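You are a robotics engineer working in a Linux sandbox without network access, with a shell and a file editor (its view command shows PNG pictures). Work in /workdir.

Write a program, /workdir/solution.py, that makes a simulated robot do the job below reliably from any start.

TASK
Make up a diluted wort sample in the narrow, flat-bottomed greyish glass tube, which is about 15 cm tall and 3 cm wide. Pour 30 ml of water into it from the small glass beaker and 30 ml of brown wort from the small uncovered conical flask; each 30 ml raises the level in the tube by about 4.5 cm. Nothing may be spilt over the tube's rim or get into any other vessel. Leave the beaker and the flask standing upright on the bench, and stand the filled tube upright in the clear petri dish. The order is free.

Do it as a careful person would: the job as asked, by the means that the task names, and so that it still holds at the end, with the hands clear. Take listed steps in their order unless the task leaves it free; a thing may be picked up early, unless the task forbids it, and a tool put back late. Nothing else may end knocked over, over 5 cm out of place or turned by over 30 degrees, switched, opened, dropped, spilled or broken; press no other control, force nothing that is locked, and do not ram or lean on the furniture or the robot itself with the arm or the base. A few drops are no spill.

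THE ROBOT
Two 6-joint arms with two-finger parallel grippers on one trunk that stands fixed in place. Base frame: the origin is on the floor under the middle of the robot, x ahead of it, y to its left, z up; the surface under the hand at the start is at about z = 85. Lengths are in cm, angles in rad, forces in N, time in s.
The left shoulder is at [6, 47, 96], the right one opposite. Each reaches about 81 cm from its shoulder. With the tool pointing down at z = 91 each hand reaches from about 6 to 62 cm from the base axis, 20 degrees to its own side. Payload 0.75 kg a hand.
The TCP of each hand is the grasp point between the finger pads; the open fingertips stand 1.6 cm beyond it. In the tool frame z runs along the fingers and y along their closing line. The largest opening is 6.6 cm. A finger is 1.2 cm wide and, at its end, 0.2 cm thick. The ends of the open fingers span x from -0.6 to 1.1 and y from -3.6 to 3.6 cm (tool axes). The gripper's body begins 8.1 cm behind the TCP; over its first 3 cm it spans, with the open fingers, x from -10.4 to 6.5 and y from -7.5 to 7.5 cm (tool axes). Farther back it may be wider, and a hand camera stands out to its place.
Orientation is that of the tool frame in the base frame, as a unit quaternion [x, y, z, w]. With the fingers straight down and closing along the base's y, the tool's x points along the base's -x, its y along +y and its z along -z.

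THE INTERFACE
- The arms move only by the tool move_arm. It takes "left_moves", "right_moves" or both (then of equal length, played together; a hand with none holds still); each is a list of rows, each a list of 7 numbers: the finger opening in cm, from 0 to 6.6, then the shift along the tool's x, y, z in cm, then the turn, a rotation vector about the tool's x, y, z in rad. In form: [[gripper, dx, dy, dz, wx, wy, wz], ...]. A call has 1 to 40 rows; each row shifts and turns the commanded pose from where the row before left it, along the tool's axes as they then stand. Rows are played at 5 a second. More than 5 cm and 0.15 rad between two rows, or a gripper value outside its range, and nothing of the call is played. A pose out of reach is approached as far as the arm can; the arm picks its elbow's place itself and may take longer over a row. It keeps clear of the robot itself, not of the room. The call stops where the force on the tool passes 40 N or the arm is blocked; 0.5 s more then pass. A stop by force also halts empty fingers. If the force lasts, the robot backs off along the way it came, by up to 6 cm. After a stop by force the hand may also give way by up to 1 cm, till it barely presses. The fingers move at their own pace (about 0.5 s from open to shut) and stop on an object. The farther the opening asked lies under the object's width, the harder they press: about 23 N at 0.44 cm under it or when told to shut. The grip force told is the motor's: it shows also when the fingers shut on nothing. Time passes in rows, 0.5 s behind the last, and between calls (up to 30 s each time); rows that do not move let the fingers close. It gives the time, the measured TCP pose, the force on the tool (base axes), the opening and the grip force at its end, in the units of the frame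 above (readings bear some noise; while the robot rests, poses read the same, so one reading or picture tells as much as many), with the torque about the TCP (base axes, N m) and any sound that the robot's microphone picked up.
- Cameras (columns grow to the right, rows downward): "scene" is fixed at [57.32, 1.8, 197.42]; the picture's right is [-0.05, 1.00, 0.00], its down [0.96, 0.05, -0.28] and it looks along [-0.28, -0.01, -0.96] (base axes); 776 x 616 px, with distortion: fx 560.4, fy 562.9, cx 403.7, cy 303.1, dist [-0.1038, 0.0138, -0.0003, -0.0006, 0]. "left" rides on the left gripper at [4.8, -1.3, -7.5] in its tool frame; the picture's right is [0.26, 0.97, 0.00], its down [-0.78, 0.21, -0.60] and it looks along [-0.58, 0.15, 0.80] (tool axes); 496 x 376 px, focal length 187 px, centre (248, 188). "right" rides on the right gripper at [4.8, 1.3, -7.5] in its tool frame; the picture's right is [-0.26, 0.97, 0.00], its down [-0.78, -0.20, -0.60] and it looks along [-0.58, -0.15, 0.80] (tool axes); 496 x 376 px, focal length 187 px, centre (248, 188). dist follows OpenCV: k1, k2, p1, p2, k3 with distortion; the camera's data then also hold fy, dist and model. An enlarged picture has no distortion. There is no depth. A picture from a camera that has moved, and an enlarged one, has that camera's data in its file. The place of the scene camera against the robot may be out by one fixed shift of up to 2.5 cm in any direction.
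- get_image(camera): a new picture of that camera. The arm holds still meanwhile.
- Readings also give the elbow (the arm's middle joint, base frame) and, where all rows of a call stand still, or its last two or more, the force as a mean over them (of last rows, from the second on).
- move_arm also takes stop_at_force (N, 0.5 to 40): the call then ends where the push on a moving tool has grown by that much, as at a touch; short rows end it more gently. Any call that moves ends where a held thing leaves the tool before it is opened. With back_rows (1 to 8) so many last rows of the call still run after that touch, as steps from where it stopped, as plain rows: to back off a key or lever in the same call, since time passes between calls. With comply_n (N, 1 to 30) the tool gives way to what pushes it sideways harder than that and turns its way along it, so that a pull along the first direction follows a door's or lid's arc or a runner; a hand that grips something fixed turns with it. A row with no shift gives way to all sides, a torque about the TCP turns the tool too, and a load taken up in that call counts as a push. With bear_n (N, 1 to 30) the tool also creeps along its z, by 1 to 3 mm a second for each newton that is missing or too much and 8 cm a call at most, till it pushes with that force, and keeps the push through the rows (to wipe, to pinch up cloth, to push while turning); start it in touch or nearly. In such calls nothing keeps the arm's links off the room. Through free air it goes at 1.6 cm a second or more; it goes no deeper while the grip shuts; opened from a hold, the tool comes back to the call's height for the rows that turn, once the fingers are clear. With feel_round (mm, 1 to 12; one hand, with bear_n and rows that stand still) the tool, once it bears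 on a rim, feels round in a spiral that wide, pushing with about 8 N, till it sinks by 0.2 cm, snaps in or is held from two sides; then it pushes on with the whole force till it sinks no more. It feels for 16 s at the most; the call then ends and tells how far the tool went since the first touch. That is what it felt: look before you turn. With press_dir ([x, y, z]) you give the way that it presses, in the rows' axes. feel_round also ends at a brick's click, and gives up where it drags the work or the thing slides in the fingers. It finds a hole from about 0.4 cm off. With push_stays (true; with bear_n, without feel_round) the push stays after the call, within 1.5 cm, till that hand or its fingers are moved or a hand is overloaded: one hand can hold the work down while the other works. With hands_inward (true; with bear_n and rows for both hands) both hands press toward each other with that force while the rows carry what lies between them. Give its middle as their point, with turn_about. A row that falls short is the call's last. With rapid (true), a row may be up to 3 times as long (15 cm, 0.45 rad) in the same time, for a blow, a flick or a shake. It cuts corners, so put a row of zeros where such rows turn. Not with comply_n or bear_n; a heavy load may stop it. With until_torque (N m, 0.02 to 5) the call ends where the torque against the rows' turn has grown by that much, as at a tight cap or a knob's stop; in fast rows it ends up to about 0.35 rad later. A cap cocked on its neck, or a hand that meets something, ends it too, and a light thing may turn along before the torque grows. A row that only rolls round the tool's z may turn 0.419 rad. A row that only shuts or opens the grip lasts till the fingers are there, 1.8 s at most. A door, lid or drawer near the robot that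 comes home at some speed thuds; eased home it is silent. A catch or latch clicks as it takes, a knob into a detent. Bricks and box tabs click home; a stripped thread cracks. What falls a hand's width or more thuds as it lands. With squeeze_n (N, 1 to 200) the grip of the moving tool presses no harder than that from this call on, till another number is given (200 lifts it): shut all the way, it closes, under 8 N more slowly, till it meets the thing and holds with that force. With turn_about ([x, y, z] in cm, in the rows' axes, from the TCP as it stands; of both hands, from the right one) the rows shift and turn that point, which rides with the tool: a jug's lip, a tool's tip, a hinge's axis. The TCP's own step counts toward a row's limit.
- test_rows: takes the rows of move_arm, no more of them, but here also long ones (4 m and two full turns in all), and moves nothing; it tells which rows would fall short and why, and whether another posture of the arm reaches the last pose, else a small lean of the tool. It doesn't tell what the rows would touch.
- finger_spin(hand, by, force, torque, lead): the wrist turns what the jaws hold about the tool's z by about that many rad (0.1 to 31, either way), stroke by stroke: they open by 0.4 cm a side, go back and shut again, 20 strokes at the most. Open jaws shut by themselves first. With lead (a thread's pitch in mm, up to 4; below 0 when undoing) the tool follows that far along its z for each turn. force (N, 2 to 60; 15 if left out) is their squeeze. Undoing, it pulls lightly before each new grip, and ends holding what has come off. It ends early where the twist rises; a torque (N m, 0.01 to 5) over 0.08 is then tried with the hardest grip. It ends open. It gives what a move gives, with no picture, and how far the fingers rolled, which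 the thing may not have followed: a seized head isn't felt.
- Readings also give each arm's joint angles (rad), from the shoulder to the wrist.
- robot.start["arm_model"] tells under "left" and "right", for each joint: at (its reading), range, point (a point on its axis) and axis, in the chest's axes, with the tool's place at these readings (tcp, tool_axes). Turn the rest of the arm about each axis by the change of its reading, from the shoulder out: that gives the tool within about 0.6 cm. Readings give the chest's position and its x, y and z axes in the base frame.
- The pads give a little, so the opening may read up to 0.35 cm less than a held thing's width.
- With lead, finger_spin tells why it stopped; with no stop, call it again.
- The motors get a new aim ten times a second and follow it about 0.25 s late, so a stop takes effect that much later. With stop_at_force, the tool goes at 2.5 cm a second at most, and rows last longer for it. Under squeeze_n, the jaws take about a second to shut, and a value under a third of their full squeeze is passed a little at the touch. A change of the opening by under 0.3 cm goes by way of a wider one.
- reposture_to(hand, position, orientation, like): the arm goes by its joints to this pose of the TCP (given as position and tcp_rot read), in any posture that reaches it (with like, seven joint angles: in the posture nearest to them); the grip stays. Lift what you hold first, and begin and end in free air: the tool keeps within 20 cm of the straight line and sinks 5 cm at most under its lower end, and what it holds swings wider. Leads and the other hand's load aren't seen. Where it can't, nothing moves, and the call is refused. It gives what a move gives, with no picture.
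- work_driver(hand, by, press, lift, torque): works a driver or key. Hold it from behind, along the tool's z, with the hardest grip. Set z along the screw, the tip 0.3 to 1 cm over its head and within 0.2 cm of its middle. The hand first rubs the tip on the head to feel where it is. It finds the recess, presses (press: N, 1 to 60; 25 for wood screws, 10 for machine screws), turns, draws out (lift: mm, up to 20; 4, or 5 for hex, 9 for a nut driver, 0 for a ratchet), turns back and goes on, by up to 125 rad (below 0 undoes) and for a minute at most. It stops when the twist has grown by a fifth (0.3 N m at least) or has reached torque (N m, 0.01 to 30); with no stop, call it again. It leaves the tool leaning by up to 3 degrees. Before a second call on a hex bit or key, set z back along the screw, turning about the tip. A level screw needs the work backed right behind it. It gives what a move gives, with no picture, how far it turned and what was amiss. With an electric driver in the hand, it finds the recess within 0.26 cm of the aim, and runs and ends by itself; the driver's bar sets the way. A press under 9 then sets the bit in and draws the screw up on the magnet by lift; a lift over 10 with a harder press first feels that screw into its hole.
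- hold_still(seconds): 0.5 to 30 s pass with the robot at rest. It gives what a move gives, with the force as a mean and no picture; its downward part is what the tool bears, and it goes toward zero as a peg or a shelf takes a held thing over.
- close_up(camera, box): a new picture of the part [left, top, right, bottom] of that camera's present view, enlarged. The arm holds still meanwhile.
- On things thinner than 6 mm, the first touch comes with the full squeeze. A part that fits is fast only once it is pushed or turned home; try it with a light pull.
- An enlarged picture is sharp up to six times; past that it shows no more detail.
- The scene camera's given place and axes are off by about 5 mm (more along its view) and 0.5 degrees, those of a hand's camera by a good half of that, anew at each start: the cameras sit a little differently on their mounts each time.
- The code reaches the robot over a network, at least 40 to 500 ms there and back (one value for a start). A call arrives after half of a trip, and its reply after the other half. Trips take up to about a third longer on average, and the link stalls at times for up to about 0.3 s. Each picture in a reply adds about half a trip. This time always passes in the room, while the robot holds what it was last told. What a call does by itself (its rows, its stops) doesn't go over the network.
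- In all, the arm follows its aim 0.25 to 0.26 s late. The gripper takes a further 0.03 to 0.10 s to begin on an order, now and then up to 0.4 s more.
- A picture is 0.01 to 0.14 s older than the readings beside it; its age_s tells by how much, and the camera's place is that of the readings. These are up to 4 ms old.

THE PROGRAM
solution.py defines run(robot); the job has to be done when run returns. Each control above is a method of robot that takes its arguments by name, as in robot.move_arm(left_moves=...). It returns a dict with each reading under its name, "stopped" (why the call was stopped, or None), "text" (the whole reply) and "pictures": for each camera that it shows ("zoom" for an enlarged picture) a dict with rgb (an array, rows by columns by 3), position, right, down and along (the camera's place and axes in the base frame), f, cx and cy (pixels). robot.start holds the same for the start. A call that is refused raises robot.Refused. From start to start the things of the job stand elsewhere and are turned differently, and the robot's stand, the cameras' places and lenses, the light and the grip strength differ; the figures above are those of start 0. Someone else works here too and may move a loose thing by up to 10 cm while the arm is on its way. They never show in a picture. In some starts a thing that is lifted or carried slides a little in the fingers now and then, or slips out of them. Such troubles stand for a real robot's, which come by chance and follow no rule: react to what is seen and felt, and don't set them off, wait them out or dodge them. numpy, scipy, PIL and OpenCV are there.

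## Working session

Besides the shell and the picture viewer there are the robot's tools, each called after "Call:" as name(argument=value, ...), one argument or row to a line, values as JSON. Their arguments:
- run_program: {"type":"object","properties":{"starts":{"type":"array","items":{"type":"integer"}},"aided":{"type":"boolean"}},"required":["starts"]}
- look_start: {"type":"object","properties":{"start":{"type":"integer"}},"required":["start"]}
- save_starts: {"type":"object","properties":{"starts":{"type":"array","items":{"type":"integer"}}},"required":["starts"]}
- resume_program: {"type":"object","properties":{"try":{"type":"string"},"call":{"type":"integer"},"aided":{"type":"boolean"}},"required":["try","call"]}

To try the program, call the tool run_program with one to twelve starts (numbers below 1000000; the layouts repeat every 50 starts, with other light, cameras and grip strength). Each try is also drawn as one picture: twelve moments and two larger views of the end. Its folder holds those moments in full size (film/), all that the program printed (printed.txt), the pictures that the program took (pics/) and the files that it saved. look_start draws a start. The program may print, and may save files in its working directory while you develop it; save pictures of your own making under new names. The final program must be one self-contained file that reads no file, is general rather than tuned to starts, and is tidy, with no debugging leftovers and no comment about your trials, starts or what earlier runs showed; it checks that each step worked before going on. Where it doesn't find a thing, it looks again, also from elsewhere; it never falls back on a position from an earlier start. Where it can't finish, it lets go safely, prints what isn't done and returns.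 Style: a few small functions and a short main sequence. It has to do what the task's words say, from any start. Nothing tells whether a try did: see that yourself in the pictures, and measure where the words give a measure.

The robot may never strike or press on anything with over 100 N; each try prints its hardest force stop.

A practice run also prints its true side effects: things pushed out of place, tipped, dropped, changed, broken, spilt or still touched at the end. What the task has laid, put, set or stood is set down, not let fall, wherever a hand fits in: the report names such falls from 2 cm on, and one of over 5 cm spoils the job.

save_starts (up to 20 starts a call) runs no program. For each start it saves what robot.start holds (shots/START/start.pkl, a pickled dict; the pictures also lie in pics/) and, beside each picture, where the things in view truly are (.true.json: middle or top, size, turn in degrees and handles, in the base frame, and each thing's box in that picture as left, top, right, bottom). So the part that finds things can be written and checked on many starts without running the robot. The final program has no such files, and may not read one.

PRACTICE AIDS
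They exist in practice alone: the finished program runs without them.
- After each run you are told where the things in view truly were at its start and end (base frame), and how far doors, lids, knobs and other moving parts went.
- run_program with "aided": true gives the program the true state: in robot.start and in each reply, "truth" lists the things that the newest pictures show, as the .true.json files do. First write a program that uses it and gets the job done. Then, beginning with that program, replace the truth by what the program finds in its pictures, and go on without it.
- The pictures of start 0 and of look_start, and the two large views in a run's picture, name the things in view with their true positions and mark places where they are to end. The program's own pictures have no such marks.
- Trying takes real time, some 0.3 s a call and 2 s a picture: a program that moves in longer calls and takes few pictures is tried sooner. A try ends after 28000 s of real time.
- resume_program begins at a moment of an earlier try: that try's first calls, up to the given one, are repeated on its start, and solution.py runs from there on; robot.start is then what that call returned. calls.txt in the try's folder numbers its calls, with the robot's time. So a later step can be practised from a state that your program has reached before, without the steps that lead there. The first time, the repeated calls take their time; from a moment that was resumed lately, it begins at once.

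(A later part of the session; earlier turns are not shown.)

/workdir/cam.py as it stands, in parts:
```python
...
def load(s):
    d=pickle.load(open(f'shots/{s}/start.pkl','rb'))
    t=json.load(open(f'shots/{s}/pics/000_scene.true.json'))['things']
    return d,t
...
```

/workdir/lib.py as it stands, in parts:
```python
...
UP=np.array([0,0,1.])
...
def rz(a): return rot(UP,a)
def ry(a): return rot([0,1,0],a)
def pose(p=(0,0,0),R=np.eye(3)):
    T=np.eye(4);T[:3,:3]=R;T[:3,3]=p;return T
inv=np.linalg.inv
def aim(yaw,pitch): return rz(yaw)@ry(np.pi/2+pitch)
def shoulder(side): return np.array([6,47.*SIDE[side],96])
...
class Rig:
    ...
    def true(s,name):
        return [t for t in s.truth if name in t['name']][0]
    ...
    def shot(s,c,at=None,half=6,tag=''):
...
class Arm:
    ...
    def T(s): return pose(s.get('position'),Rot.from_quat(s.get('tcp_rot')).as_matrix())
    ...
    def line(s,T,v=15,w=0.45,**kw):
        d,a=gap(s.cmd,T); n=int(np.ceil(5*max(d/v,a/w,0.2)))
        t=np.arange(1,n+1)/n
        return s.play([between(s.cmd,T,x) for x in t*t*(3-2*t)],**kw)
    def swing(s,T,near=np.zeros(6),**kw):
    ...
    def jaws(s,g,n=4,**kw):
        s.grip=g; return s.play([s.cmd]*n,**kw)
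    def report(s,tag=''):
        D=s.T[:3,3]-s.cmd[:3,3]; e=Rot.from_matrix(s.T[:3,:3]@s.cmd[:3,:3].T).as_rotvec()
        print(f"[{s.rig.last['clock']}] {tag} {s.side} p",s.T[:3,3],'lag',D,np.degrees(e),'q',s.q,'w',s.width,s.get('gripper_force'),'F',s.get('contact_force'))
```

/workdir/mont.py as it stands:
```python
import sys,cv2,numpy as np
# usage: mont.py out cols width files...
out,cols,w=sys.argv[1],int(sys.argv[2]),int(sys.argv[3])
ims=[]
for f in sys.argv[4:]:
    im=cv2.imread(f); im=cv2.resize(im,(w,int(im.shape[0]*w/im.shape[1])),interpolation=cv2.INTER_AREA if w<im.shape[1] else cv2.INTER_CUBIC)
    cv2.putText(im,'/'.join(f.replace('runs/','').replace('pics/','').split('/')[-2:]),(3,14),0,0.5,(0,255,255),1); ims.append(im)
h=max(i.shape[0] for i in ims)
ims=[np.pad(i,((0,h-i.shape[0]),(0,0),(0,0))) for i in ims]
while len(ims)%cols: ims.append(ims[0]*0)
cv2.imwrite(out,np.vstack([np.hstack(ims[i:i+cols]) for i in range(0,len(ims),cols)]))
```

Call:
run_program(
  starts=[0],
  aided=true,
)

```text
start 0: the program ran to its end; ended at 49 s after 40 calls; force stops 0; side effects: flask was dropped, not set down; small wort flask was let fall 6 cm into its place; picture: runs/005_start0/film.png
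truly, at the start (base frame, cm): small beaker middle [35.2, 1.8, 89.8], turned 123.0 degrees; comparison tube middle [34.9, 12.5, 92.5], turned -115.0 degrees; culture bench top [55.0, -30.0, 85.0], turned -180.0 degrees; small wort flask middle [40.4, 22.5, 92.1], turned 70.0 degrees; petri dish middle [55.5, -13.8, 85.7], turned -137.0 degrees; paper cover middle [47.2, 53.0, 101.0], turned -177.0 degrees; paper cover middle [35.5, 69.6, 101.3], turned -177.0 degrees; paper cover middle [39.3, 42.3, 89.3], turned 180.0 degrees; paper cover middle [47.1, 64.5, 100.9], turned -155.0 degrees; thin glass rod middle [56.9, -55.8, 109.2], turned 180.0 degrees; large wort flask middle [47.2, 53.0, 93.8], turned -177.0 degrees; indicator flask middle [56.4, -56.0, 104.5], turned 180.0 degrees; hot plate dial middle [44.4, -63.5, 93.1], turned to 0.0 degrees (shut 0.0, open 270.0); large wort flask middle [35.5, 69.6, 93.8], turned -177.0 degrees; large water flask middle [47.1, 64.5, 93.8], turned -155.0 degrees; bath lid middle [64.8, 39.5, 104.4], turned -126.0 degrees
truly, at the end (base frame, cm): small beaker middle [35.2, 1.8, 89.8], turned 123.0 degrees; comparison tube middle [43.8, -9.3, 92.5], turned -124.0 degrees; culture bench top [55.0, -30.0, 85.0], turned -180.0 degrees; small wort flask middle [43.6, 21.4, 92.1], turned 72.0 degrees; petri dish middle [55.5, -13.8, 85.7], turned -137.0 degrees; bath power button middle [55.4, 16.7, 95.2], slid to -0.0 (shut 0.0, open 0.2); bath temperature dial middle [54.7, 22.4, 94.9], turned to 0.0 degrees (shut 0.0, open 300.0); bath lid middle [64.8, 21.9, 104.4], turned -132.0 degrees; bath ring middle [64.8, 21.9, 103.2], turned -180.0 degrees; indicator flask middle [56.4, -56.0, 104.5], turned 180.0 degrees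; thin glass rod middle [56.9, -55.8, 109.2], turned 180.0 degrees; marker pen middle [75.0, -30.0, 85.9], turned -180.0 degrees; hot plate middle [56.7, -57.5, 90.0], turned 180.0 degrees; hot plate dial middle [44.4, -63.5, 93.1], turned to 0.0 degrees (shut 0.0, open 270.0); bath lid middle [79.6, 21.9, 104.4], turned -155.0 degrees; bath ring middle [79.6, 21.9, 103.2], turned -180.0 degrees
truly, parts that move: hot plate dial turns from 0 (shut) to 270 (open) degrees: 0 at the start, 0 to 0 on the way, 0 at the end; bath temperature dial turns from 0 (shut) to 300 (open) degrees: 0 at the start, 0 to 0 on the way, 0 at the end; second bench drawer slides from 0 (shut) to 360 (open) mm: 30 at the start, 30 to 30 on the way, 30 at the end; bath power button slides from 0 (shut) to 2 (open) mm: -0 at the start, -0 to -0 on the way, -0 at the end; third bench drawer slides from 0 (shut) to 360 (open) mm: 0 at the start, 0 to 0 on the way, 0 at the end
 w 2.9 22.7 F [1.2, -3.8, 6.4]
   true {'name': 'comparison tube', 'centre': [43.5, -9.3, 92.5], 'yaw': -124.0, 'tilt': 2, 'foot_top_z': [85.0, 100.1]}
[17.3] -0.6 left p [43.02 -9.1  97.24] lag [ 0.02 -0.1   0.34] [ 0.26 -0.5  -0.17] q [-0.99  0.61  1.26  0.01  0.3  -0.  ] w 2.9 22.7 F [0.9, -3.2, 7.7]
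   true {'name': 'comparison tube', 'centre': [43.5, -9.4, 92.5], 'yaw': -124.0, 'tilt': 2, 'foot_top_z': [85.0, 100.1]}
   true {'name': 'comparison tube', 'centre': [43.8, -9.3, 92.5], 'yaw': -124.0, 'tilt': 0, 'foot_top_z': [85.0, 100.0]}
   true {'name': 'comparison tube', 'centre': [43.8, -9.3, 92.5], 'yaw': -124.0, 'tilt': 0, 'foot_top_z': [85.0, 100.0]}
[28.7] shut left p [40.21 22.71 97.06] lag [-0.19  0.21 -0.24] [0.12 0.56 0.54] q [-0.62 -0.12  2.45 -0.03 -0.3   0.02] w 3.47 22.5 F [-6.0, 5.8, -0.5]
   true {'name': 'small wort flask', 'centre': [40.5, 22.6, 92.1], 'yaw': 70.0, 'tilt': 1, 'foot_top_z': [85.0, 99.3]}
  TEXT ['stopped in row 4 (left hand): the held thing left the tool; the commanded pose is now the measured one']
  STOPPED stopped in row 4 (left hand): the held thing left the tool; the commanded pose is now the measured one
   true {'name': 'small wort flask', 'centre': [43.6, 21.4, 92.1], 'yaw': 72.0, 'tilt': 0, 'foot_top_z': [85.0, 99.2]}
[34.9] obs right p [ 40.67 -22.25 104.23] lag [-0.26 -0.34 -0.19] [-0.89  0.46 -0.21] q [ 0.51  0.09  1.54  0.24  1.32 -0.92] w 6.59 0.0 F [-9.9, -7.0, -3.5]
   true {'name': 'small wort flask', 'centre': [43.6, 21.4, 92.1], 'yaw': 72.0, 'tilt': 0, 'foot_top_z': [85.0, 99.2]}
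   true {'name': 'small wort flask', 'centre': [43.6, 21.4, 92.1], 'yaw': 72.0, 'tilt': 0, 'foot_top_z': [85.0, 99.2]}
[44.7] 55 left p [ 46.62  -7.68 103.69] lag [ 0.21 -0.13  0.72] [-0.47 -0.1  -0.11] q [-1.06  0.59  1.29  1.65  0.44 -0.77] w 0.0 16.7 F [2.5, -1.7, 5.3]
   true {'name': 'small wort flask', 'centre': [43.6, 21.4, 92.1], 'yaw': 72.0, 'tilt': 0, 'foot_top_z': [85.0, 99.2]}
[46.7] 60 left p [ 46.56  -7.71 103.72] lag [ 0.19 -0.14  0.52] [-0.42  0.14 -0.11] q [-1.06  0.59  1.3   1.72  0.47 -0.77] w 0.0 16.5 F [4.3, -2.5, 4.2]
   true {'name': 'small wort flask', 'centre': [43.6, 21.4, 92.1], 'yaw': 72.0, 'tilt': 0, 'foot_top_z': [85.0, 99.2]}
[48.4] 64 left p [ 46.51  -7.7  104.04] lag [ 0.19 -0.09  0.67] [-0.7  -0.06 -0.06] q [-1.07  0.6   1.31  1.79  0.5  -0.78] w 0.0 16.9 F [3.8, -2.1, 6.1]
   true {'name': 'small wort flask', 'centre': [43.6, 21.4, 92.1], 'yaw': 72.0, 'tilt': 0, 'foot_top_z': [85.0, 99.2]}
```

```bash
cd /workdir; head -30 runs/005_start0/printed.txt; cat runs/005_start0/calls.txt | tr '\n' ';'; python3 mont.py m.png 3 620 runs/005_start0/s0{01,02,03,04,05,06}*.jpg
```

```text
[5.0] at tube left p [34.64 12.86 97.24] lag [-0.26  0.36 -0.26] [ 0.97  0.28 -0.39] q [-0.87 -0.07  2.26  0.1  -0.01 -0.09] w 6.59 0.0 F [-8.0, 8.4, 0.6]
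[7.0] shut left p [34.77 12.75 97.23] lag [-0.13  0.25 -0.27] [ 0.69  0.3  -0.14] q [-0.87 -0.06  2.26  0.03 -0.01 -0.03] w 2.9 22.7 F [-7.0, 8.6, -0.1]
   true {'name': 'comparison tube', 'centre': [35.2, 12.6, 92.6], 'yaw': -117.0, 'tilt': 2, 'foot_top_z': [85.0, 100.2]}
   true {'name': 'comparison tube', 'centre': [35.5, 12.3, 103.1], 'yaw': -117.0, 'tilt': 2, 'foot_top_z': [95.5, 110.7]}
[12.4] above left p [42.94 -8.98 98.93] lag [-0.06  0.02 -0.07] [ 0.73 -0.17 -0.17] q [-0.99  0.59  1.23  0.01  0.36 -0.  ] w 2.9 22.3 F [1.5, -3.0, 6.6]
   true {'name': 'comparison tube', 'centre': [43.4, -9.3, 94.2], 'yaw': -124.0, 'tilt': 2, 'foot_top_z': [86.6, 101.8]}
[13.2] 1 left p [42.99 -9.06 98.34] lag [-0.01 -0.06 -0.16] [ 0.73 -0.17 -0.17] q [-0.99  0.6   1.23  0.01  0.35 -0.  ] w 2.9 23.3 F [1.7, -2.9, 6.5]
   true {'name': 'comparison tube', 'centre': [43.5, -9.3, 93.6], 'yaw': -124.0, 'tilt': 2, 'foot_top_z': [86.1, 101.2]}
[14.1] 0.6 left p [42.97 -9.02 97.96] lag [-0.03 -0.02 -0.14] [ 0.68 -0.26 -0.15] q [-0.99  0.6   1.24  0.01  0.34 -0.  ] w 2.9 23.2 F [2.3, -3.5, 6.5]
   true {'name': 'comparison tube', 'centre': [43.4, -9.3, 93.3], 'yaw': -124.0, 'tilt': 2, 'foot_top_z': [85.7, 100.8]}
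[14.9] 0.3 left p [43.   -9.05 97.59] lag [ 0.   -0.05 -0.21] [ 0.78 -0.2  -0.26] q [-0.99  0.61  1.24  0.01  0.33 -0.  ] w 2.9 23.1 F [0.2, -2.1, 5.2]
   true {'name': 'comparison tube', 'centre': [43.5, -9.3, 92.9], 'yaw': -124.0, 'tilt': 2, 'foot_top_z': [85.3, 100.5]}
[15.7] 0 left p [42.97 -9.05 97.36] lag [-0.03 -0.05 -0.14] [ 0.78 -0.2  -0.26] q [-0.99  0.61  1.25  0.01  0.32 -0.  ] w 2.9 23.0 F [2.8, -3.7, 6.1]
   true {'name': 'comparison tube', 'centre': [43.4, -9.3, 92.7], 'yaw': -124.0, 'tilt': 2, 'foot_top_z': [85.1, 100.2]}
[16.5] -0.3 left p [42.98 -9.05 97.25] lag [-0.02 -0.05  0.05] [ 0.52 -0.35 -0.22] q [-0.99  0.61  1.26  0.01  0.31 -0.  ] w 2.9 22.7 F [1.2, -3.8, 6.4]
   true {'name': 'comparison tube', 'centre': [43.5, -9.3, 92.5], 'yaw': -124.0, 'tilt': 2, 'foot_top_z': [85.0, 100.1]}
[17.3] -0.6 left p [43.02 -9.1  97.24] lag [ 0.02 -0.1   0.34] [ 0.26 -0.5  -0.17] q [-0.99  0.61  1.26  0.01  0.3  -0.  ] w 2.9 22.7 F [0.9, -3.2, 7.7]
   true {'name': 'comparison tube', 'centre': [43.5, -9.4, 92.5], 'yaw': -124.0, 'tilt': 2, 'foot_top_z': [85.0, 100.1]}
   true {'name': 'comparison tube', 'centre': [43.8, -9.3, 92.5], 'yaw': -124.0, 'tilt': 0, 'foot_top_z': [85.0, 100.0]}
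   true {'name': 'comparison tube', 'centre': [43.8, -9.3, 92.5], 'yaw': -124.0, 'tilt': 0, 'foot_top_z': [85.0, 100.0]}
[28.7] shut left p [40.21 22.71 97.06] lag [-0.19  0.21 -0.24] [0.12 0.56 0.54] q [-0.62 -0.12  2.45 -0.03 -0.3   0.02] w 3.47 22.5 F [-6.0, 5.8, -0.5]
   true {'name': 'small wort flask', 'centre': [40.5, 22.6, 92.1], 'yaw': 70.0, 'tilt': 1, 'foot_top_z': [85.0, 99.3]}
  TEXT ['stopped in row 4 (left hand): the held thing left the tool; the commanded pose is now the measured one']
  STOPPED stopped in row 4 (left hand): the held thing left the tool; the commanded pose is now the measured one
   true {'name': 'small wort flask', 'centre': [43.6, 21.4, 92.1], 'yaw': 72.0, 'tilt': 0, 'foot_top_z': [85.0, 99.2]}
[34.9] obs right p [ 40.67 -22.25 104.23] lag [-0.26 -0.34 -0.19] [-0.89  0.46 -0.21] q [ 0.51  0.09  1.54  0.24  1.32 -0.92] w 6.59 0.0 F [-9.9, -7.0, -3.5]
   true {'name': 'small wort flask', 'centre': [43.6, 21.4, 92.1], 'yaw': 72.0, 'tilt': 0, 'foot_top_z': [85.0, 99.2]}
   true {'name': 'small wort flask', 'centre': [43.6, 21.4, 92.1], 'yaw': 72.0, 'tilt': 0, 'foot_top_z': [85.0, 99.2]}
[44.7] 55 left p [ 46.62  -7.68 103.69] lag [ 0.21 -0.13  0.72] [-0.47 -0.1  -0.11] q [-1.06  0.59  1.29  1.65  0.44 -0.77] w 0.0 16.7 F [2.5, -1.7, 5.3]
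   true {'name': 'small wort flask', 'centre': [43.6, 21.4, 92.1], 'yaw': 72.0, 'tilt': 0, 'foot_top_z': [85.0, 99.2]}
1 3.4 s move_arm;2 3.5 s get_image;3 5.0 s move_arm;4 5.1 s get_image;5 7.0 s move_arm;6 8.6 s move_arm;7 8.7 s get_image;8 11.0 s move_arm;9 12.4 s move_arm;10 13.2 s move_arm;11 14.1 s move_arm;12 14.9 s move_arm;13 15.7 s move_arm;14 16.5 s move_arm;15 17.3 s move_arm;16 18.9 s move_arm;17 20.3 s move_arm;18 21.6 s move_arm;19 24.2 s move_arm;20 25.7 s move_arm;21 26.9 s move_arm;22 27.0 s get_image;23 28.7 s move_arm;24 31.1 s move_arm;25 31.2 s get_image;26 34.9 s move_arm;27 35.0 s get_image;28 38.6 s move_arm;29 42.9 s move_arm;30 44.7 s move_arm;31 44.8 s close_up;32 45.0 s close_up;33 46.7 s move_arm;34 46.8 s close_up;35 47.0 s close_up;36 48.4 s move_arm;37 48.5 s close_up;38 48.8 s close_up;39 48.9 s get_image;40 49.1 s get_image;
```

View /workdir/m.png

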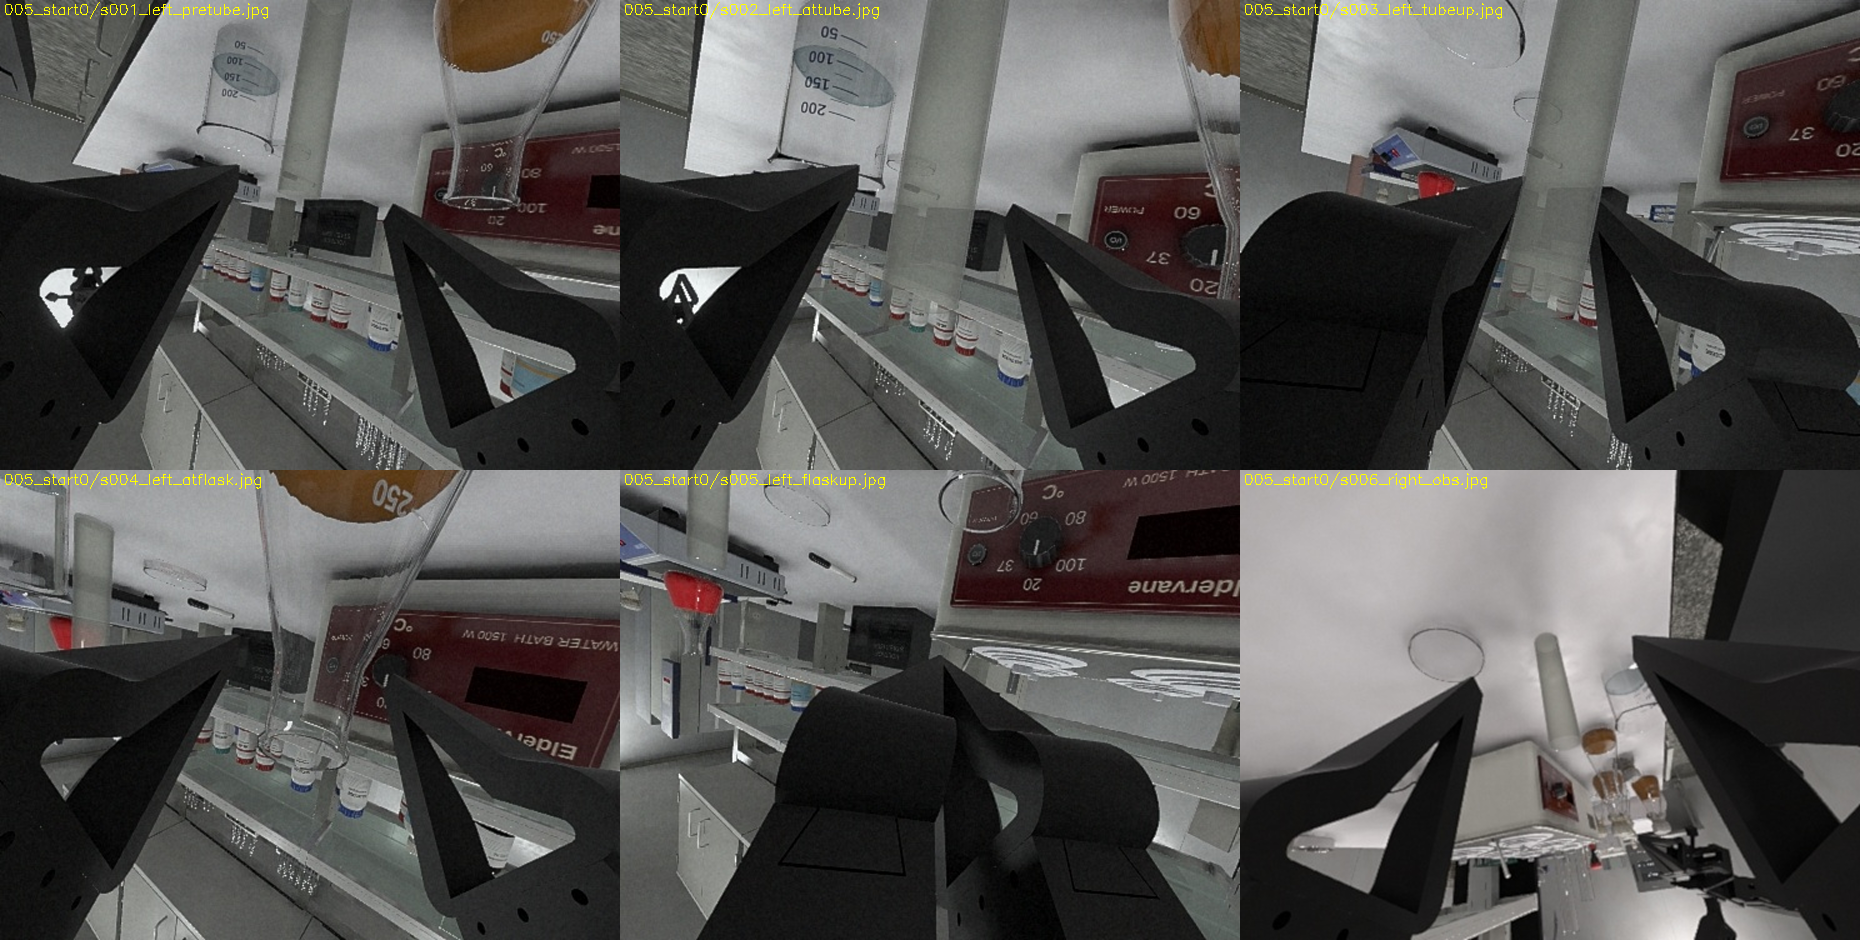

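```bash
cd /workdir; cp solution.py exp1.py; cat > solution.py <<'E'
import sys; sys.path.insert(0,'/workdir')
from lib import *
def up(T,h): return pose((0,0,h))@T
def run(robot):
    g=Rig(robot); L,R=g.arms['left'],g.arms['right']
    tr=lambda n: print('   true',{k:v for k,v in g.true(n).items() if k!='size'})
    G=L.cmd
    for h in (0.5,1,1.5,2,3,4,5,6,7,8,10,12):
        ok=L.line(up(G,h),v=3); L.report(h); tr('small wort')
        if h in (1,3,12): g.shot('left')
        if not ok: break
E
```

```text
(no output)
```

Call:
resume_program(
  try="005_start0",
  call=23,
  aided=true,
)

```text
start 0: the program ran to its end; ended at 39 s after 15 calls; force stops 0; side effects: small wort flask was let fall 3 cm into its place; picture: runs/006_start0/film.png
truly, at the start (base frame, cm): small beaker middle [35.2, 1.8, 89.8], turned 123.0 degrees; comparison tube middle [34.9, 12.5, 92.5], turned -115.0 degrees; culture bench top [55.0, -30.0, 85.0], turned -180.0 degrees; small wort flask middle [40.4, 22.5, 92.1], turned 70.0 degrees; petri dish middle [55.5, -13.8, 85.7], turned -137.0 degrees; paper cover middle [47.2, 53.0, 101.0], turned -177.0 degrees; paper cover middle [35.5, 69.6, 101.3], turned -177.0 degrees; paper cover middle [39.3, 42.3, 89.3], turned 180.0 degrees; paper cover middle [47.1, 64.5, 100.9], turned -155.0 degrees; thin glass rod middle [56.9, -55.8, 109.2], turned 180.0 degrees; large wort flask middle [47.2, 53.0, 93.8], turned -177.0 degrees; indicator flask middle [56.4, -56.0, 104.5], turned 180.0 degrees; hot plate dial middle [44.4, -63.5, 93.1], turned to 0.0 degrees (shut 0.0, open 270.0); large wort flask middle [35.5, 69.6, 93.8], turned -177.0 degrees; large water flask middle [47.1, 64.5, 93.8], turned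 -155.0 degrees; bath lid middle [64.8, 39.5, 104.4], turned -126.0 degrees
truly, at the end (base frame, cm): small beaker middle [35.2, 1.8, 89.8], turned 123.0 degrees; comparison tube middle [43.8, -9.3, 92.5], turned -124.0 degrees; culture bench top [55.0, -30.0, 85.0], turned -180.0 degrees; small wort flask middle [41.3, 21.6, 92.1], turned 73.0 degrees; petri dish middle [55.5, -13.8, 85.7], turned -137.0 degrees; bath temperature dial middle [54.7, 22.4, 94.9], turned to 0.0 degrees (shut 0.0, open 300.0); paper cover middle [39.3, 42.3, 89.3], turned 180.0 degrees; bath ring middle [64.8, 21.9, 103.2], turned -180.0 degrees; bath lid middle [64.8, 21.9, 104.4], turned -132.0 degrees; thin glass rod middle [56.9, -55.8, 109.2], turned 180.0 degrees; bath ring middle [64.8, 39.5, 103.2], turned -180.0 degrees; bath lid middle [64.8, 39.5, 104.4], turned -126.0 degrees; paper cover middle [47.2, 53.0, 101.0], turned -177.0 degrees; indicator flask middle [56.4, -56.0, 104.5], turned 180.0 degrees; hot plate dial middle [44.4, -63.5, 93.1], turned to 0.0 degrees (shut 0.0, open 270.0); second bench drawer middle [40.8, 33.5, 71.6], slid to 3.0 (shut 0.0, open 36.0)
truly, parts that move: hot plate dial turns from 0 (shut) to 270 (open) degrees: 0 at the start, 0 to 0 on the way, 0 at the end; bath temperature dial turns from 0 (shut) to 300 (open) degrees: 0 at the start, 0 to 0 on the way, 0 at the end; second bench drawer slides from 0 (shut) to 360 (open) mm: 30 at the start, 30 to 30 on the way, 30 at the end
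'small wort flask', 'centre': [40.5, 22.5, 92.2], 'yaw': 69.0, 'tilt': 2, 'foot_top_z': [85.0, 99.4]}
[31.9] 1.5 left p [40.15 22.6  97.15] lag [-0.07 -0.12 -1.41] [ 1.27  1.14 -0.59] q [-0.62 -0.13  2.43 -0.   -0.24  0.  ] w 3.46 22.1 F [-1.1, -0.9, -12.8]
   true {'name': 'small wort flask', 'centre': [40.4, 22.6, 92.2], 'yaw': 69.0, 'tilt': 2, 'foot_top_z': [84.9, 99.5]}
[32.8] 2 left p [40.17 22.63 97.59] lag [-0.05 -0.09 -1.47] [ 1.53  1.22 -0.7 ] q [-0.62 -0.14  2.42 -0.   -0.22  0.01] w 3.46 22.2 F [0.9, 0.6, -14.5]
   true {'name': 'small wort flask', 'centre': [40.4, 22.6, 92.6], 'yaw': 69.0, 'tilt': 2, 'foot_top_z': [85.3, 100.0]}
[33.8] 3 left p [40.19 22.64 98.5 ] lag [-0.03 -0.08 -1.56] [ 1.65  1.29 -0.67] q [-0.62 -0.17  2.41 -0.   -0.17  0.01] w 3.46 21.8 F [1.0, -0.7, -14.9]
   true {'name': 'small wort flask', 'centre': [40.5, 22.6, 93.5], 'yaw': 69.0, 'tilt': 2, 'foot_top_z': [86.2, 100.9]}
[35.0] 4 left p [40.2  22.64 99.48] lag [-0.02 -0.08 -1.58] [ 1.51  1.17 -0.73] q [-0.62 -0.19  2.39 -0.   -0.14  0.01] w 3.46 21.7 F [1.4, -0.5, -14.9]
   true {'name': 'small wort flask', 'centre': [40.5, 22.6, 94.5], 'yaw': 69.0, 'tilt': 2, 'foot_top_z': [87.2, 101.8]}
[36.0] 5 left p [ 40.24  22.61 100.52] lag [ 0.02 -0.11 -1.54] [ 1.53  1.22 -0.7 ] q [-0.62 -0.21  2.37 -0.01 -0.09  0.02] w 3.46 22.0 F [1.9, -0.4, -14.7]
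   true {'name': 'small wort flask', 'centre': [40.5, 22.6, 95.5], 'yaw': 69.0, 'tilt': 3, 'foot_top_z': [88.2, 102.9]}
[37.0] 6 left p [ 40.24  22.65 101.47] lag [ 0.02 -0.07 -1.59] [ 1.59  1.31 -0.57] q [-0.62 -0.23  2.35 -0.02 -0.05  0.03] w 3.46 22.0 F [1.6, 0.1, -14.2]
   true {'name': 'small wort flask', 'centre': [40.6, 22.6, 96.5], 'yaw': 69.0, 'tilt': 3, 'foot_top_z': [89.2, 103.8]}
[38.5] 7 left p [ 40.32  22.59 103.06] lag [ 0.1  -0.13 -1.  ] [ 1.01  0.62 -0.66] q [-0.62 -0.26  2.33 -0.03 -0.02  0.04] w 0.0 18.1 F [0.9, -1.8, -9.2]
   true {'name': 'small wort flask', 'centre': [41.3, 21.6, 92.1], 'yaw': 73.0, 'tilt': 0, 'foot_top_z': [85.0, 99.2]}
  TEXT ['stopped in row 1 (left hand): the held thing left the tool; the commanded pose is now the measured one']
  STOPPED stopped in row 1 (left hand): the held thing left the tool; the commanded pose is now the measured one
[39.3] 8 left p [ 40.33  22.58 103.08] lag [0. 0. 0.] [0. 0. 0.] q [-0.62 -0.26  2.33 -0.04 -0.02  0.04] w 0.0 18.0 F [-0.8, 0.8, 1.5]
   true {'name': 'small wort flask', 'centre': [41.3, 21.6, 92.1], 'yaw': 73.0, 'tilt': 0, 'foot_top_z': [85.0, 99.2]}
```

```bash
cd /workdir; tail -2 runs/006_start0/calls.txt; cat >> lib.py <<'E'
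def bearing(a,c):
    d=np.asarray(c)[:2]-shoulder(a.side)[:2]; return np.arctan2(d[1],d[0])
def up(T,h): return pose((0,0,h))@T
def go(a,T,n=1,**kw):
    "move so that the reading comes to T"
    for i in range(n):
        C=pose(T[:3,3]+a.cmd[:3,3]-a.T[:3,3],a.cmd[:3,:3]@a.T[:3,:3].T@T[:3,:3])
        if not a.line(C,**kw): return False
    return True
E
cat > solution.py <<'E'
import sys; sys.path.insert(0,'/workdir')
from lib import *
def run(robot):
    g=Rig(robot); L,R=g.arms['left'],g.arms['right']
    tr=lambda n: print('   true',{k:v for k,v in g.true(n).items() if k!='size'})
    b,t,f=[np.array(g.true(n)['centre']) for n in ('beaker','tube','small wort')]
    S=np.r_[t[:2],100]
    L.jaws(6.6)
    G=pose([f[0],f[1],97.3],aim(bearing(L,f),0.45))
    L.line(up(G@pose((0,0,-6)),5)); L.line(G@pose((0,0,-6))); go(L,G); L.jaws(0); L.report('shut'); tr('small wort')
    hold=inv(pose([f[0],f[1],85],rz(bearing(L,f)-np.pi/2)))@L.T
    if not L.line(up(G,13),v=5): return
    tr('small wort')
    Rm=aim(np.radians(80),np.radians(60)); C=S+[-20*np.cos(1.3),-20*np.sin(1.3),10]
    R.swing(pose(C-Rm@R.mount[:3,3],Rm)); R.report('obs'); g.shot('right',tag='obs')
    def at(tilt,h,back=0.5):
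        Y=rz(bearing(L,S)-np.pi/2)
        return pose(S+h*UP-back*Y[:,0],Y@ry(np.radians(tilt)))@pose((-1.9,0,-14.2))@hold
    go(L,at(0,11,5),v=10); tr('small wort')
    go(L,at(50,5,3),w=0.25); tr('small wort')
    for tilt in (55,60,64):
        go(L,at(tilt,2.5),v=3,w=0.1); L.report(tilt); tr('small wort')
        g.shot('scene',S,9,tilt); g.shot('right',S,9,tilt)
    g.shot('left');g.shot('right')
    pickle.dump((L.cmd,R.cmd,S,hold),open('/workdir/st1.pkl','wb'))
E
```

```text
37 38.5 s move_arm
38 39.3 s move_arm
```

Call:
resume_program(
  try="006_start0",
  call=38,
  aided=true,
)

```text
start 0: the program ran to its end; ended at 68 s after 24 calls; force stops 0; side effects: flask tipped; flask is still touched; flask does not stay where it was left; picture: runs/007_start0/film.png
truly, at the start (base frame, cm): small beaker middle [35.2, 1.8, 89.8], turned 123.0 degrees; comparison tube middle [34.9, 12.5, 92.5], turned -115.0 degrees; culture bench top [55.0, -30.0, 85.0], turned -180.0 degrees; small wort flask middle [40.4, 22.5, 92.1], turned 70.0 degrees; petri dish middle [55.5, -13.8, 85.7], turned -137.0 degrees; paper cover middle [47.2, 53.0, 101.0], turned -177.0 degrees; paper cover middle [35.5, 69.6, 101.3], turned -177.0 degrees; paper cover middle [39.3, 42.3, 89.3], turned 180.0 degrees; paper cover middle [47.1, 64.5, 100.9], turned -155.0 degrees; thin glass rod middle [56.9, -55.8, 109.2], turned 180.0 degrees; large wort flask middle [47.2, 53.0, 93.8], turned -177.0 degrees; indicator flask middle [56.4, -56.0, 104.5], turned 180.0 degrees; hot plate dial middle [44.4, -63.5, 93.1], turned to 0.0 degrees (shut 0.0, open 270.0); large wort flask middle [35.5, 69.6, 93.8], turned -177.0 degrees; large water flask middle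 [47.1, 64.5, 93.8], turned -155.0 degrees; bath lid middle [64.8, 39.5, 104.4], turned -126.0 degrees
truly, at the end (base frame, cm): small beaker middle [35.2, 1.8, 89.8], turned 123.0 degrees; comparison tube middle [43.8, -9.3, 92.5], turned -124.0 degrees; culture bench top [55.0, -30.0, 85.0], turned -180.0 degrees; small wort flask middle [50.2, -5.5, 101.3], turned 41.0 degrees; petri dish middle [55.5, -13.8, 85.7], turned -137.0 degrees; bath temperature dial middle [54.7, 22.4, 94.9], turned to 0.0 degrees (shut 0.0, open 300.0); bath ring middle [64.8, 21.9, 103.2], turned -180.0 degrees; bath lid middle [64.8, 21.9, 104.4], turned -132.0 degrees; thin glass rod middle [56.9, -55.8, 109.2], turned 180.0 degrees; indicator flask middle [56.4, -56.0, 104.5], turned 180.0 degrees; marker pen middle [75.0, -30.0, 85.9], turned -180.0 degrees; hot plate middle [56.7, -57.5, 90.0], turned 180.0 degrees; bath ring middle [79.6, 21.9, 103.2], turned -180.0 degrees; bath lid middle [79.6, 21.9, 104.4], turned -155.0 degrees; hot plate dial middle [44.4, -63.5, 93.1], turned to 0.0 degrees (shut 0.0, open 270.0)
truly, parts that move: hot plate dial turns from 0 (shut) to 270 (open) degrees: 0 at the start, 0 to 0 on the way, 0 at the end; bath temperature dial turns from 0 (shut) to 300 (open) degrees: 0 at the start, 0 to 0 on the way, 0 at the end; second bench drawer slides from 0 (shut) to 360 (open) mm: 30 at the start, 30 to 30 on the way, 30 at the end
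[46.1] shut left p [40.72 22.49 97.  ] lag [ 0.17 -0.09  1.65] [-1.37 -1.63  0.38] q [-0.61 -0.1   2.43  0.   -0.29 -0.01] w 3.47 22.7 F [-5.6, 4.3, 3.9]
   true {'name': 'small wort flask', 'centre': [41.0, 22.5, 92.2], 'yaw': 57.0, 'tilt': 3, 'foot_top_z': [84.9, 99.6]}
   true {'name': 'small wort flask', 'centre': [41.0, 22.6, 105.3], 'yaw': 57.0, 'tilt': 4, 'foot_top_z': [97.8, 112.7]}
[53.7] obs right p [ 41.18 -21.06 106.37] lag [ 0.09 -0.14  0.36] [-0.34 -0.35 -0.18] q [ 0.45  0.04  1.6   0.44  1.21 -1.04] w 6.59 0.1 F [-0.7, -1.3, 5.8]
   true {'name': 'small wort flask', 'centre': [50.1, -5.5, 105.5], 'yaw': 37.0, 'tilt': 4, 'foot_top_z': [98.1, 113.0]}
   true {'name': 'small wort flask', 'centre': [52.2, -4.6, 102.7], 'yaw': 39.0, 'tilt': 52, 'foot_top_z': [94.7, 110.7]}
[63.9] 55 left p [ 46.73  -7.44 102.73] lag [0.37 0.02 2.32] [-1.67 -1.31  0.44] q [-1.06  0.6   1.3   1.67  0.45 -0.8 ] w 3.46 22.8 F [2.4, -1.6, 2.8]
   true {'name': 'small wort flask', 'centre': [50.2, -5.6, 100.0], 'yaw': 39.0, 'tilt': 58, 'foot_top_z': [92.4, 107.7]}
[65.9] 60 left p [ 46.6   -7.46 102.91] lag [0.37 0.01 2.18] [-1.57 -0.91  0.47] q [-1.06  0.6   1.31  1.72  0.48 -0.78] w 3.46 22.8 F [-0.1, 3.2, 3.0]
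   true {'name': 'small wort flask', 'centre': [50.2, -5.5, 100.5], 'yaw': 39.0, 'tilt': 62, 'foot_top_z': [93.3, 107.8]}
[67.7] 64 left p [ 46.5   -7.52 103.33] lag [ 0.31 -0.04  2.26] [-1.7  -1.24  0.59] q [-1.07  0.6   1.31  1.8   0.52 -0.79] w 3.46 23.2 F [2.8, -2.3, 3.7]
   true {'name': 'small wort flask', 'centre': [50.2, -5.5, 101.3], 'yaw': 41.0, 'tilt': 67, 'foot_top_z': [94.4, 108.3]}
```

```bash
cd /workdir; tail -1 runs/007_start0/calls.txt; python3 mont.py m.png 3 620 runs/007_start0/s0*.jpg
```

```text
62 68.3 s get_image
```

View /workdir/m.png

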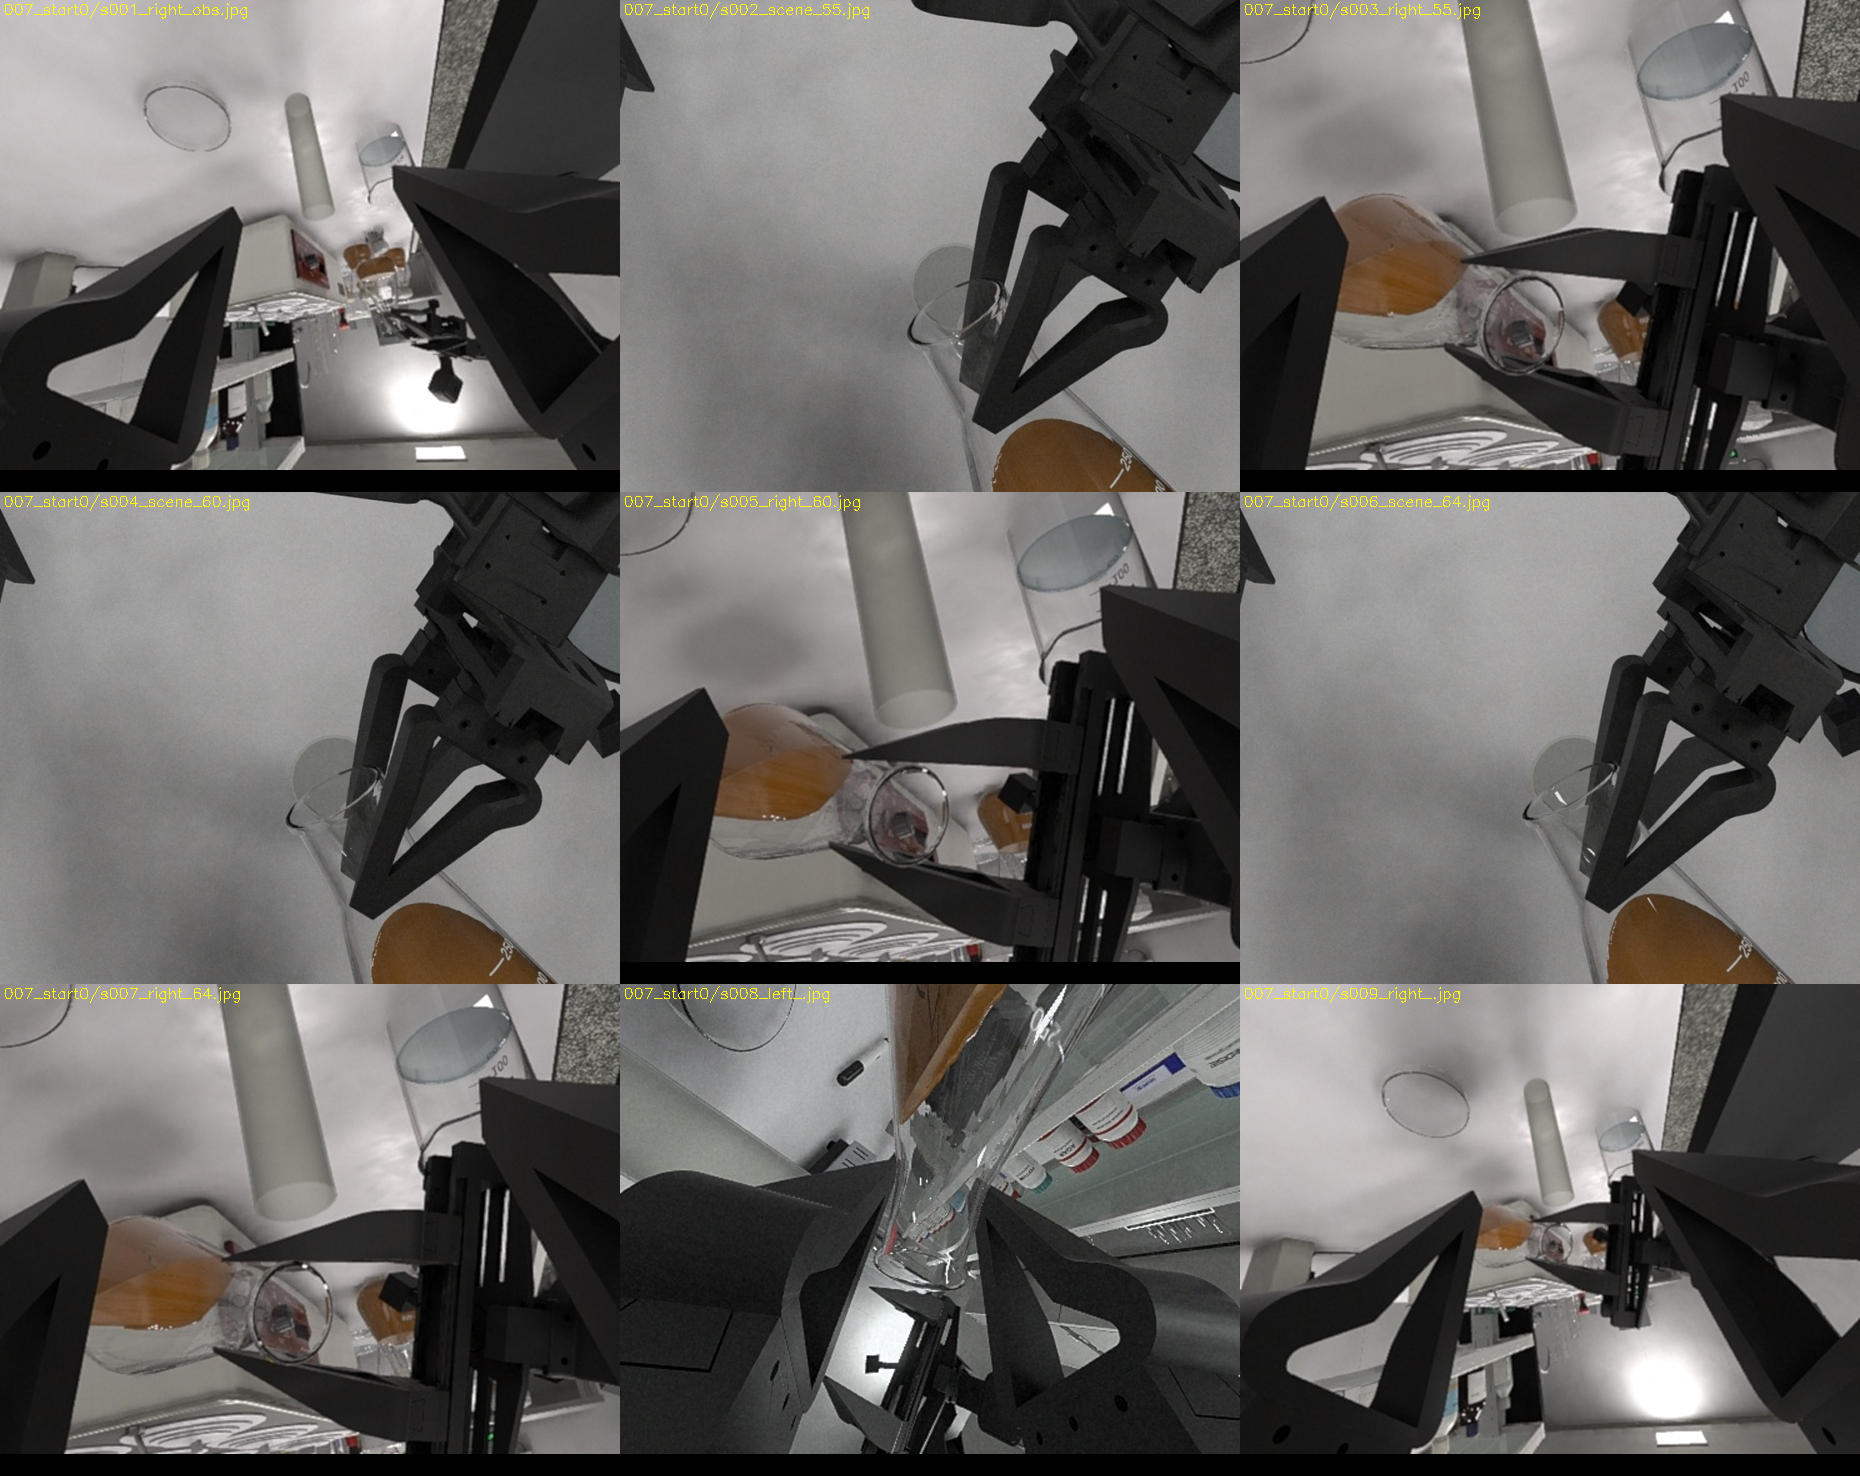

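```bash
cd /workdir; cat > solution.py <<'E'
import sys; sys.path.insert(0,'/workdir')
from lib import *
def run(robot):
    g=Rig(robot); L,R=g.arms['left'],g.arms['right']
    tr=lambda n: print('   true',{k:v for k,v in g.true(n).items() if k!='size'})
    L.cmd,R.cmd,S,hold=pickle.load(open('/workdir/st1.pkl','rb'))
    def at(tilt,h,back=0.5):
        Y=rz(bearing(L,S)-np.pi/2)
        return pose(S+h*UP-back*Y[:,0],Y@ry(np.radians(tilt)))@pose((-1.9,0,-14.2))@hold
    for tilt in (70,73,75,77,78,79,80,81,82):
        go(L,at(tilt,2.2),v=3,w=0.05); L.report(tilt); tr('small wort')
        g.shot('scene',S,7,tilt); g.shot('right',S-4*UP,11,tilt)
    pickle.dump((L.cmd,R.cmd,S,hold),open('/workdir/st2.pkl','wb'))
E
```

```text
(no output)
```

Call:
resume_program(
  try="007_start0",
  call=62,
  aided=true,
)

```text
start 0: the program ran to its end; ended at 85 s after 29 calls; force stops 0; side effects: flask was dropped, not set down; small wort flask was let fall 6 cm into its place; picture: runs/008_start0/film.png
truly, at the start (base frame, cm): small beaker middle [35.2, 1.8, 89.8], turned 123.0 degrees; comparison tube middle [34.9, 12.5, 92.5], turned -115.0 degrees; culture bench top [55.0, -30.0, 85.0], turned -180.0 degrees; small wort flask middle [40.4, 22.5, 92.1], turned 70.0 degrees; petri dish middle [55.5, -13.8, 85.7], turned -137.0 degrees; paper cover middle [47.2, 53.0, 101.0], turned -177.0 degrees; paper cover middle [35.5, 69.6, 101.3], turned -177.0 degrees; paper cover middle [39.3, 42.3, 89.3], turned 180.0 degrees; paper cover middle [47.1, 64.5, 100.9], turned -155.0 degrees; thin glass rod middle [56.9, -55.8, 109.2], turned 180.0 degrees; large wort flask middle [47.2, 53.0, 93.8], turned -177.0 degrees; indicator flask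 middle [56.4, -56.0, 104.5], turned 180.0 degrees; hot plate dial middle [44.4, -63.5, 93.1], turned to 0.0 degrees (shut 0.0, open 270.0); large wort flask middle [35.5, 69.6, 93.8], turned -177.0 degrees; large water flask middle [47.1, 64.5, 93.8], turned -155.0 degrees; bath lid middle [64.8, 39.5, 104.4], turned -126.0 degrees
truly, at the end (base frame, cm): small beaker middle [35.2, 1.8, 89.8], turned 123.0 degrees; comparison tube middle [43.8, -9.3, 92.5], turned -124.0 degrees; culture bench top [55.0, -30.0, 85.0], turned -180.0 degrees; small wort flask middle [40.2, 20.8, 92.1], turned 65.0 degrees; petri dish middle [55.5, -13.8, 85.7], turned -137.0 degrees; bath power button middle [55.4, 16.7, 95.2], slid to -0.0 (shut 0.0, open 0.2); bath temperature dial middle [54.7, 22.4, 94.9], turned to 0.0 degrees (shut 0.0, open 300.0); bath lid middle [64.8, 21.9, 104.4], turned -132.0 degrees; bath ring middle [64.8, 21.9, 103.2], turned -180.0 degrees; thin glass rod middle [56.9, -55.8, 109.2], turned 180.0 degrees; indicator flask middle [56.4, -56.0, 104.5], turned 180.0 degrees; marker pen middle [75.0, -30.0, 85.9], turned -180.0 degrees; hot plate middle [56.7, -57.5, 90.0], turned 180.0 degrees; hot plate dial middle [44.4, -63.5, 93.1], turned to 0.0 degrees (shut 0.0, open 270.0); bath lid middle [79.6, 21.9, 104.4], turned -155.0 degrees; bath ring middle [79.6, 21.9, 103.2], turned -180.0 degrees
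truly, parts that move: hot plate dial turns from 0 (shut) to 270 (open) degrees: 0 at the start, 0 to 0 on the way, 0 at the end; bath temperature dial turns from 0 (shut) to 300 (open) degrees: 0 at the start, 0 to 0 on the way, 0 at the end; second bench drawer slides from 0 (shut) to 360 (open) mm: 30 at the start, 30 to 30 on the way, 30 at the end; bath power button slides from 0 (shut) to 2 (open) mm: -0 at the start, -0 to -0 on the way, -0 at the end
[71.4] 70 left p [ 46.4   -7.49 101.7 ] lag [ 0.47  0.2  -1.36] [0.37 0.19 0.48] q [-1.08  0.63  1.33  1.87  0.56 -0.77] w 0.0 17.9 F [-3.5, 8.3, -1.8]
   true {'name': 'small wort flask', 'centre': [40.2, 20.8, 92.1], 'yaw': 65.0, 'tilt': 0, 'foot_top_z': [85.0, 99.2]}
[73.8] 73 left p [ 46.49  -7.59 102.86] lag [ 0.53  0.16 -1.88] [0.91 0.13 0.6 ] q [-1.09  0.63  1.32  1.92  0.59 -0.76] w 0.0 18.2 F [-3.2, 8.4, -3.1]
   true {'name': 'small wort flask', 'centre': [40.2, 20.8, 92.1], 'yaw': 65.0, 'tilt': 0, 'foot_top_z': [85.0, 99.2]}
[75.4] 75 left p [ 46.44  -7.65 103.18] lag [ 0.57  0.09 -2.17] [1.25 0.47 0.7 ] q [-1.09  0.63  1.32  1.93  0.59 -0.74] w 0.0 18.3 F [-2.1, 5.9, -4.2]
   true {'name': 'small wort flask', 'centre': [40.2, 20.8, 92.1], 'yaw': 65.0, 'tilt': 0, 'foot_top_z': [85.0, 99.2]}
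[77.2] 77 left p [ 46.4   -7.69 103.75] lag [ 0.6   0.01 -1.98] [0.97 0.31 0.74] q [-1.09  0.63  1.32  1.96  0.61 -0.74] w 0.0 18.4 F [4.0, -3.8, -2.2]
   true {'name': 'small wort flask', 'centre': [40.2, 20.8, 92.1], 'yaw': 65.0, 'tilt': 0, 'foot_top_z': [85.0, 99.2]}
[78.5] 78 left p [ 46.34  -7.66 103.86] lag [ 0.6  -0.03 -1.72] [0.52 0.16 0.83] q [-1.09  0.63  1.32  1.98  0.62 -0.75] w 0.0 18.1 F [9.7, -14.9, -1.7]
   true {'name': 'small wort flask', 'centre': [40.2, 20.8, 92.1], 'yaw': 65.0, 'tilt': 0, 'foot_top_z': [85.0, 99.2]}
[80.1] 79 left p [ 46.26  -7.69 103.92] lag [ 0.54 -0.09 -1.45] [ 0.53 -0.37  0.53] q [-1.09  0.63  1.33  2.01  0.63 -0.74] w 0.0 18.4 F [6.2, -13.4, -0.9]
   true {'name': 'small wort flask', 'centre': [40.2, 20.8, 92.1], 'yaw': 65.0, 'tilt': 0, 'foot_top_z': [85.0, 99.2]}
[81.4] 80 left p [ 46.31  -7.54 103.76] lag [ 0.55  0.02 -1.38] [ 0.55 -0.    0.46] q [-1.09  0.63  1.33  2.    0.63 -0.73] w 0.0 18.6 F [3.7, -3.3, -1.3]
   true {'name': 'small wort flask', 'centre': [40.2, 20.8, 92.1], 'yaw': 65.0, 'tilt': 0, 'foot_top_z': [85.0, 99.2]}
[83.0] 81 left p [ 46.34  -7.55 104.1 ] lag [ 0.61  0.13 -1.02] [ 0.36 -0.21  0.48] q [-1.09  0.63  1.33  2.02  0.64 -0.73] w 0.0 17.5 F [4.1, -4.4, 0.6]
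   true {'name': 'small wort flask', 'centre': [40.2, 20.8, 92.1], 'yaw': 65.0, 'tilt': 0, 'foot_top_z': [85.0, 99.2]}
[84.4] 82 left p [ 46.16  -7.65 104.28] lag [ 0.51  0.16 -0.52] [-0.27 -0.27  0.47] q [-1.1   0.63  1.33  2.03  0.65 -0.73] w 0.0 18.2 F [-1.2, 5.5, 1.9]
   true {'name': 'small wort flask', 'centre': [40.2, 20.8, 92.1], 'yaw': 65.0, 'tilt': 0, 'foot_top_z': [85.0, 99.2]}
```

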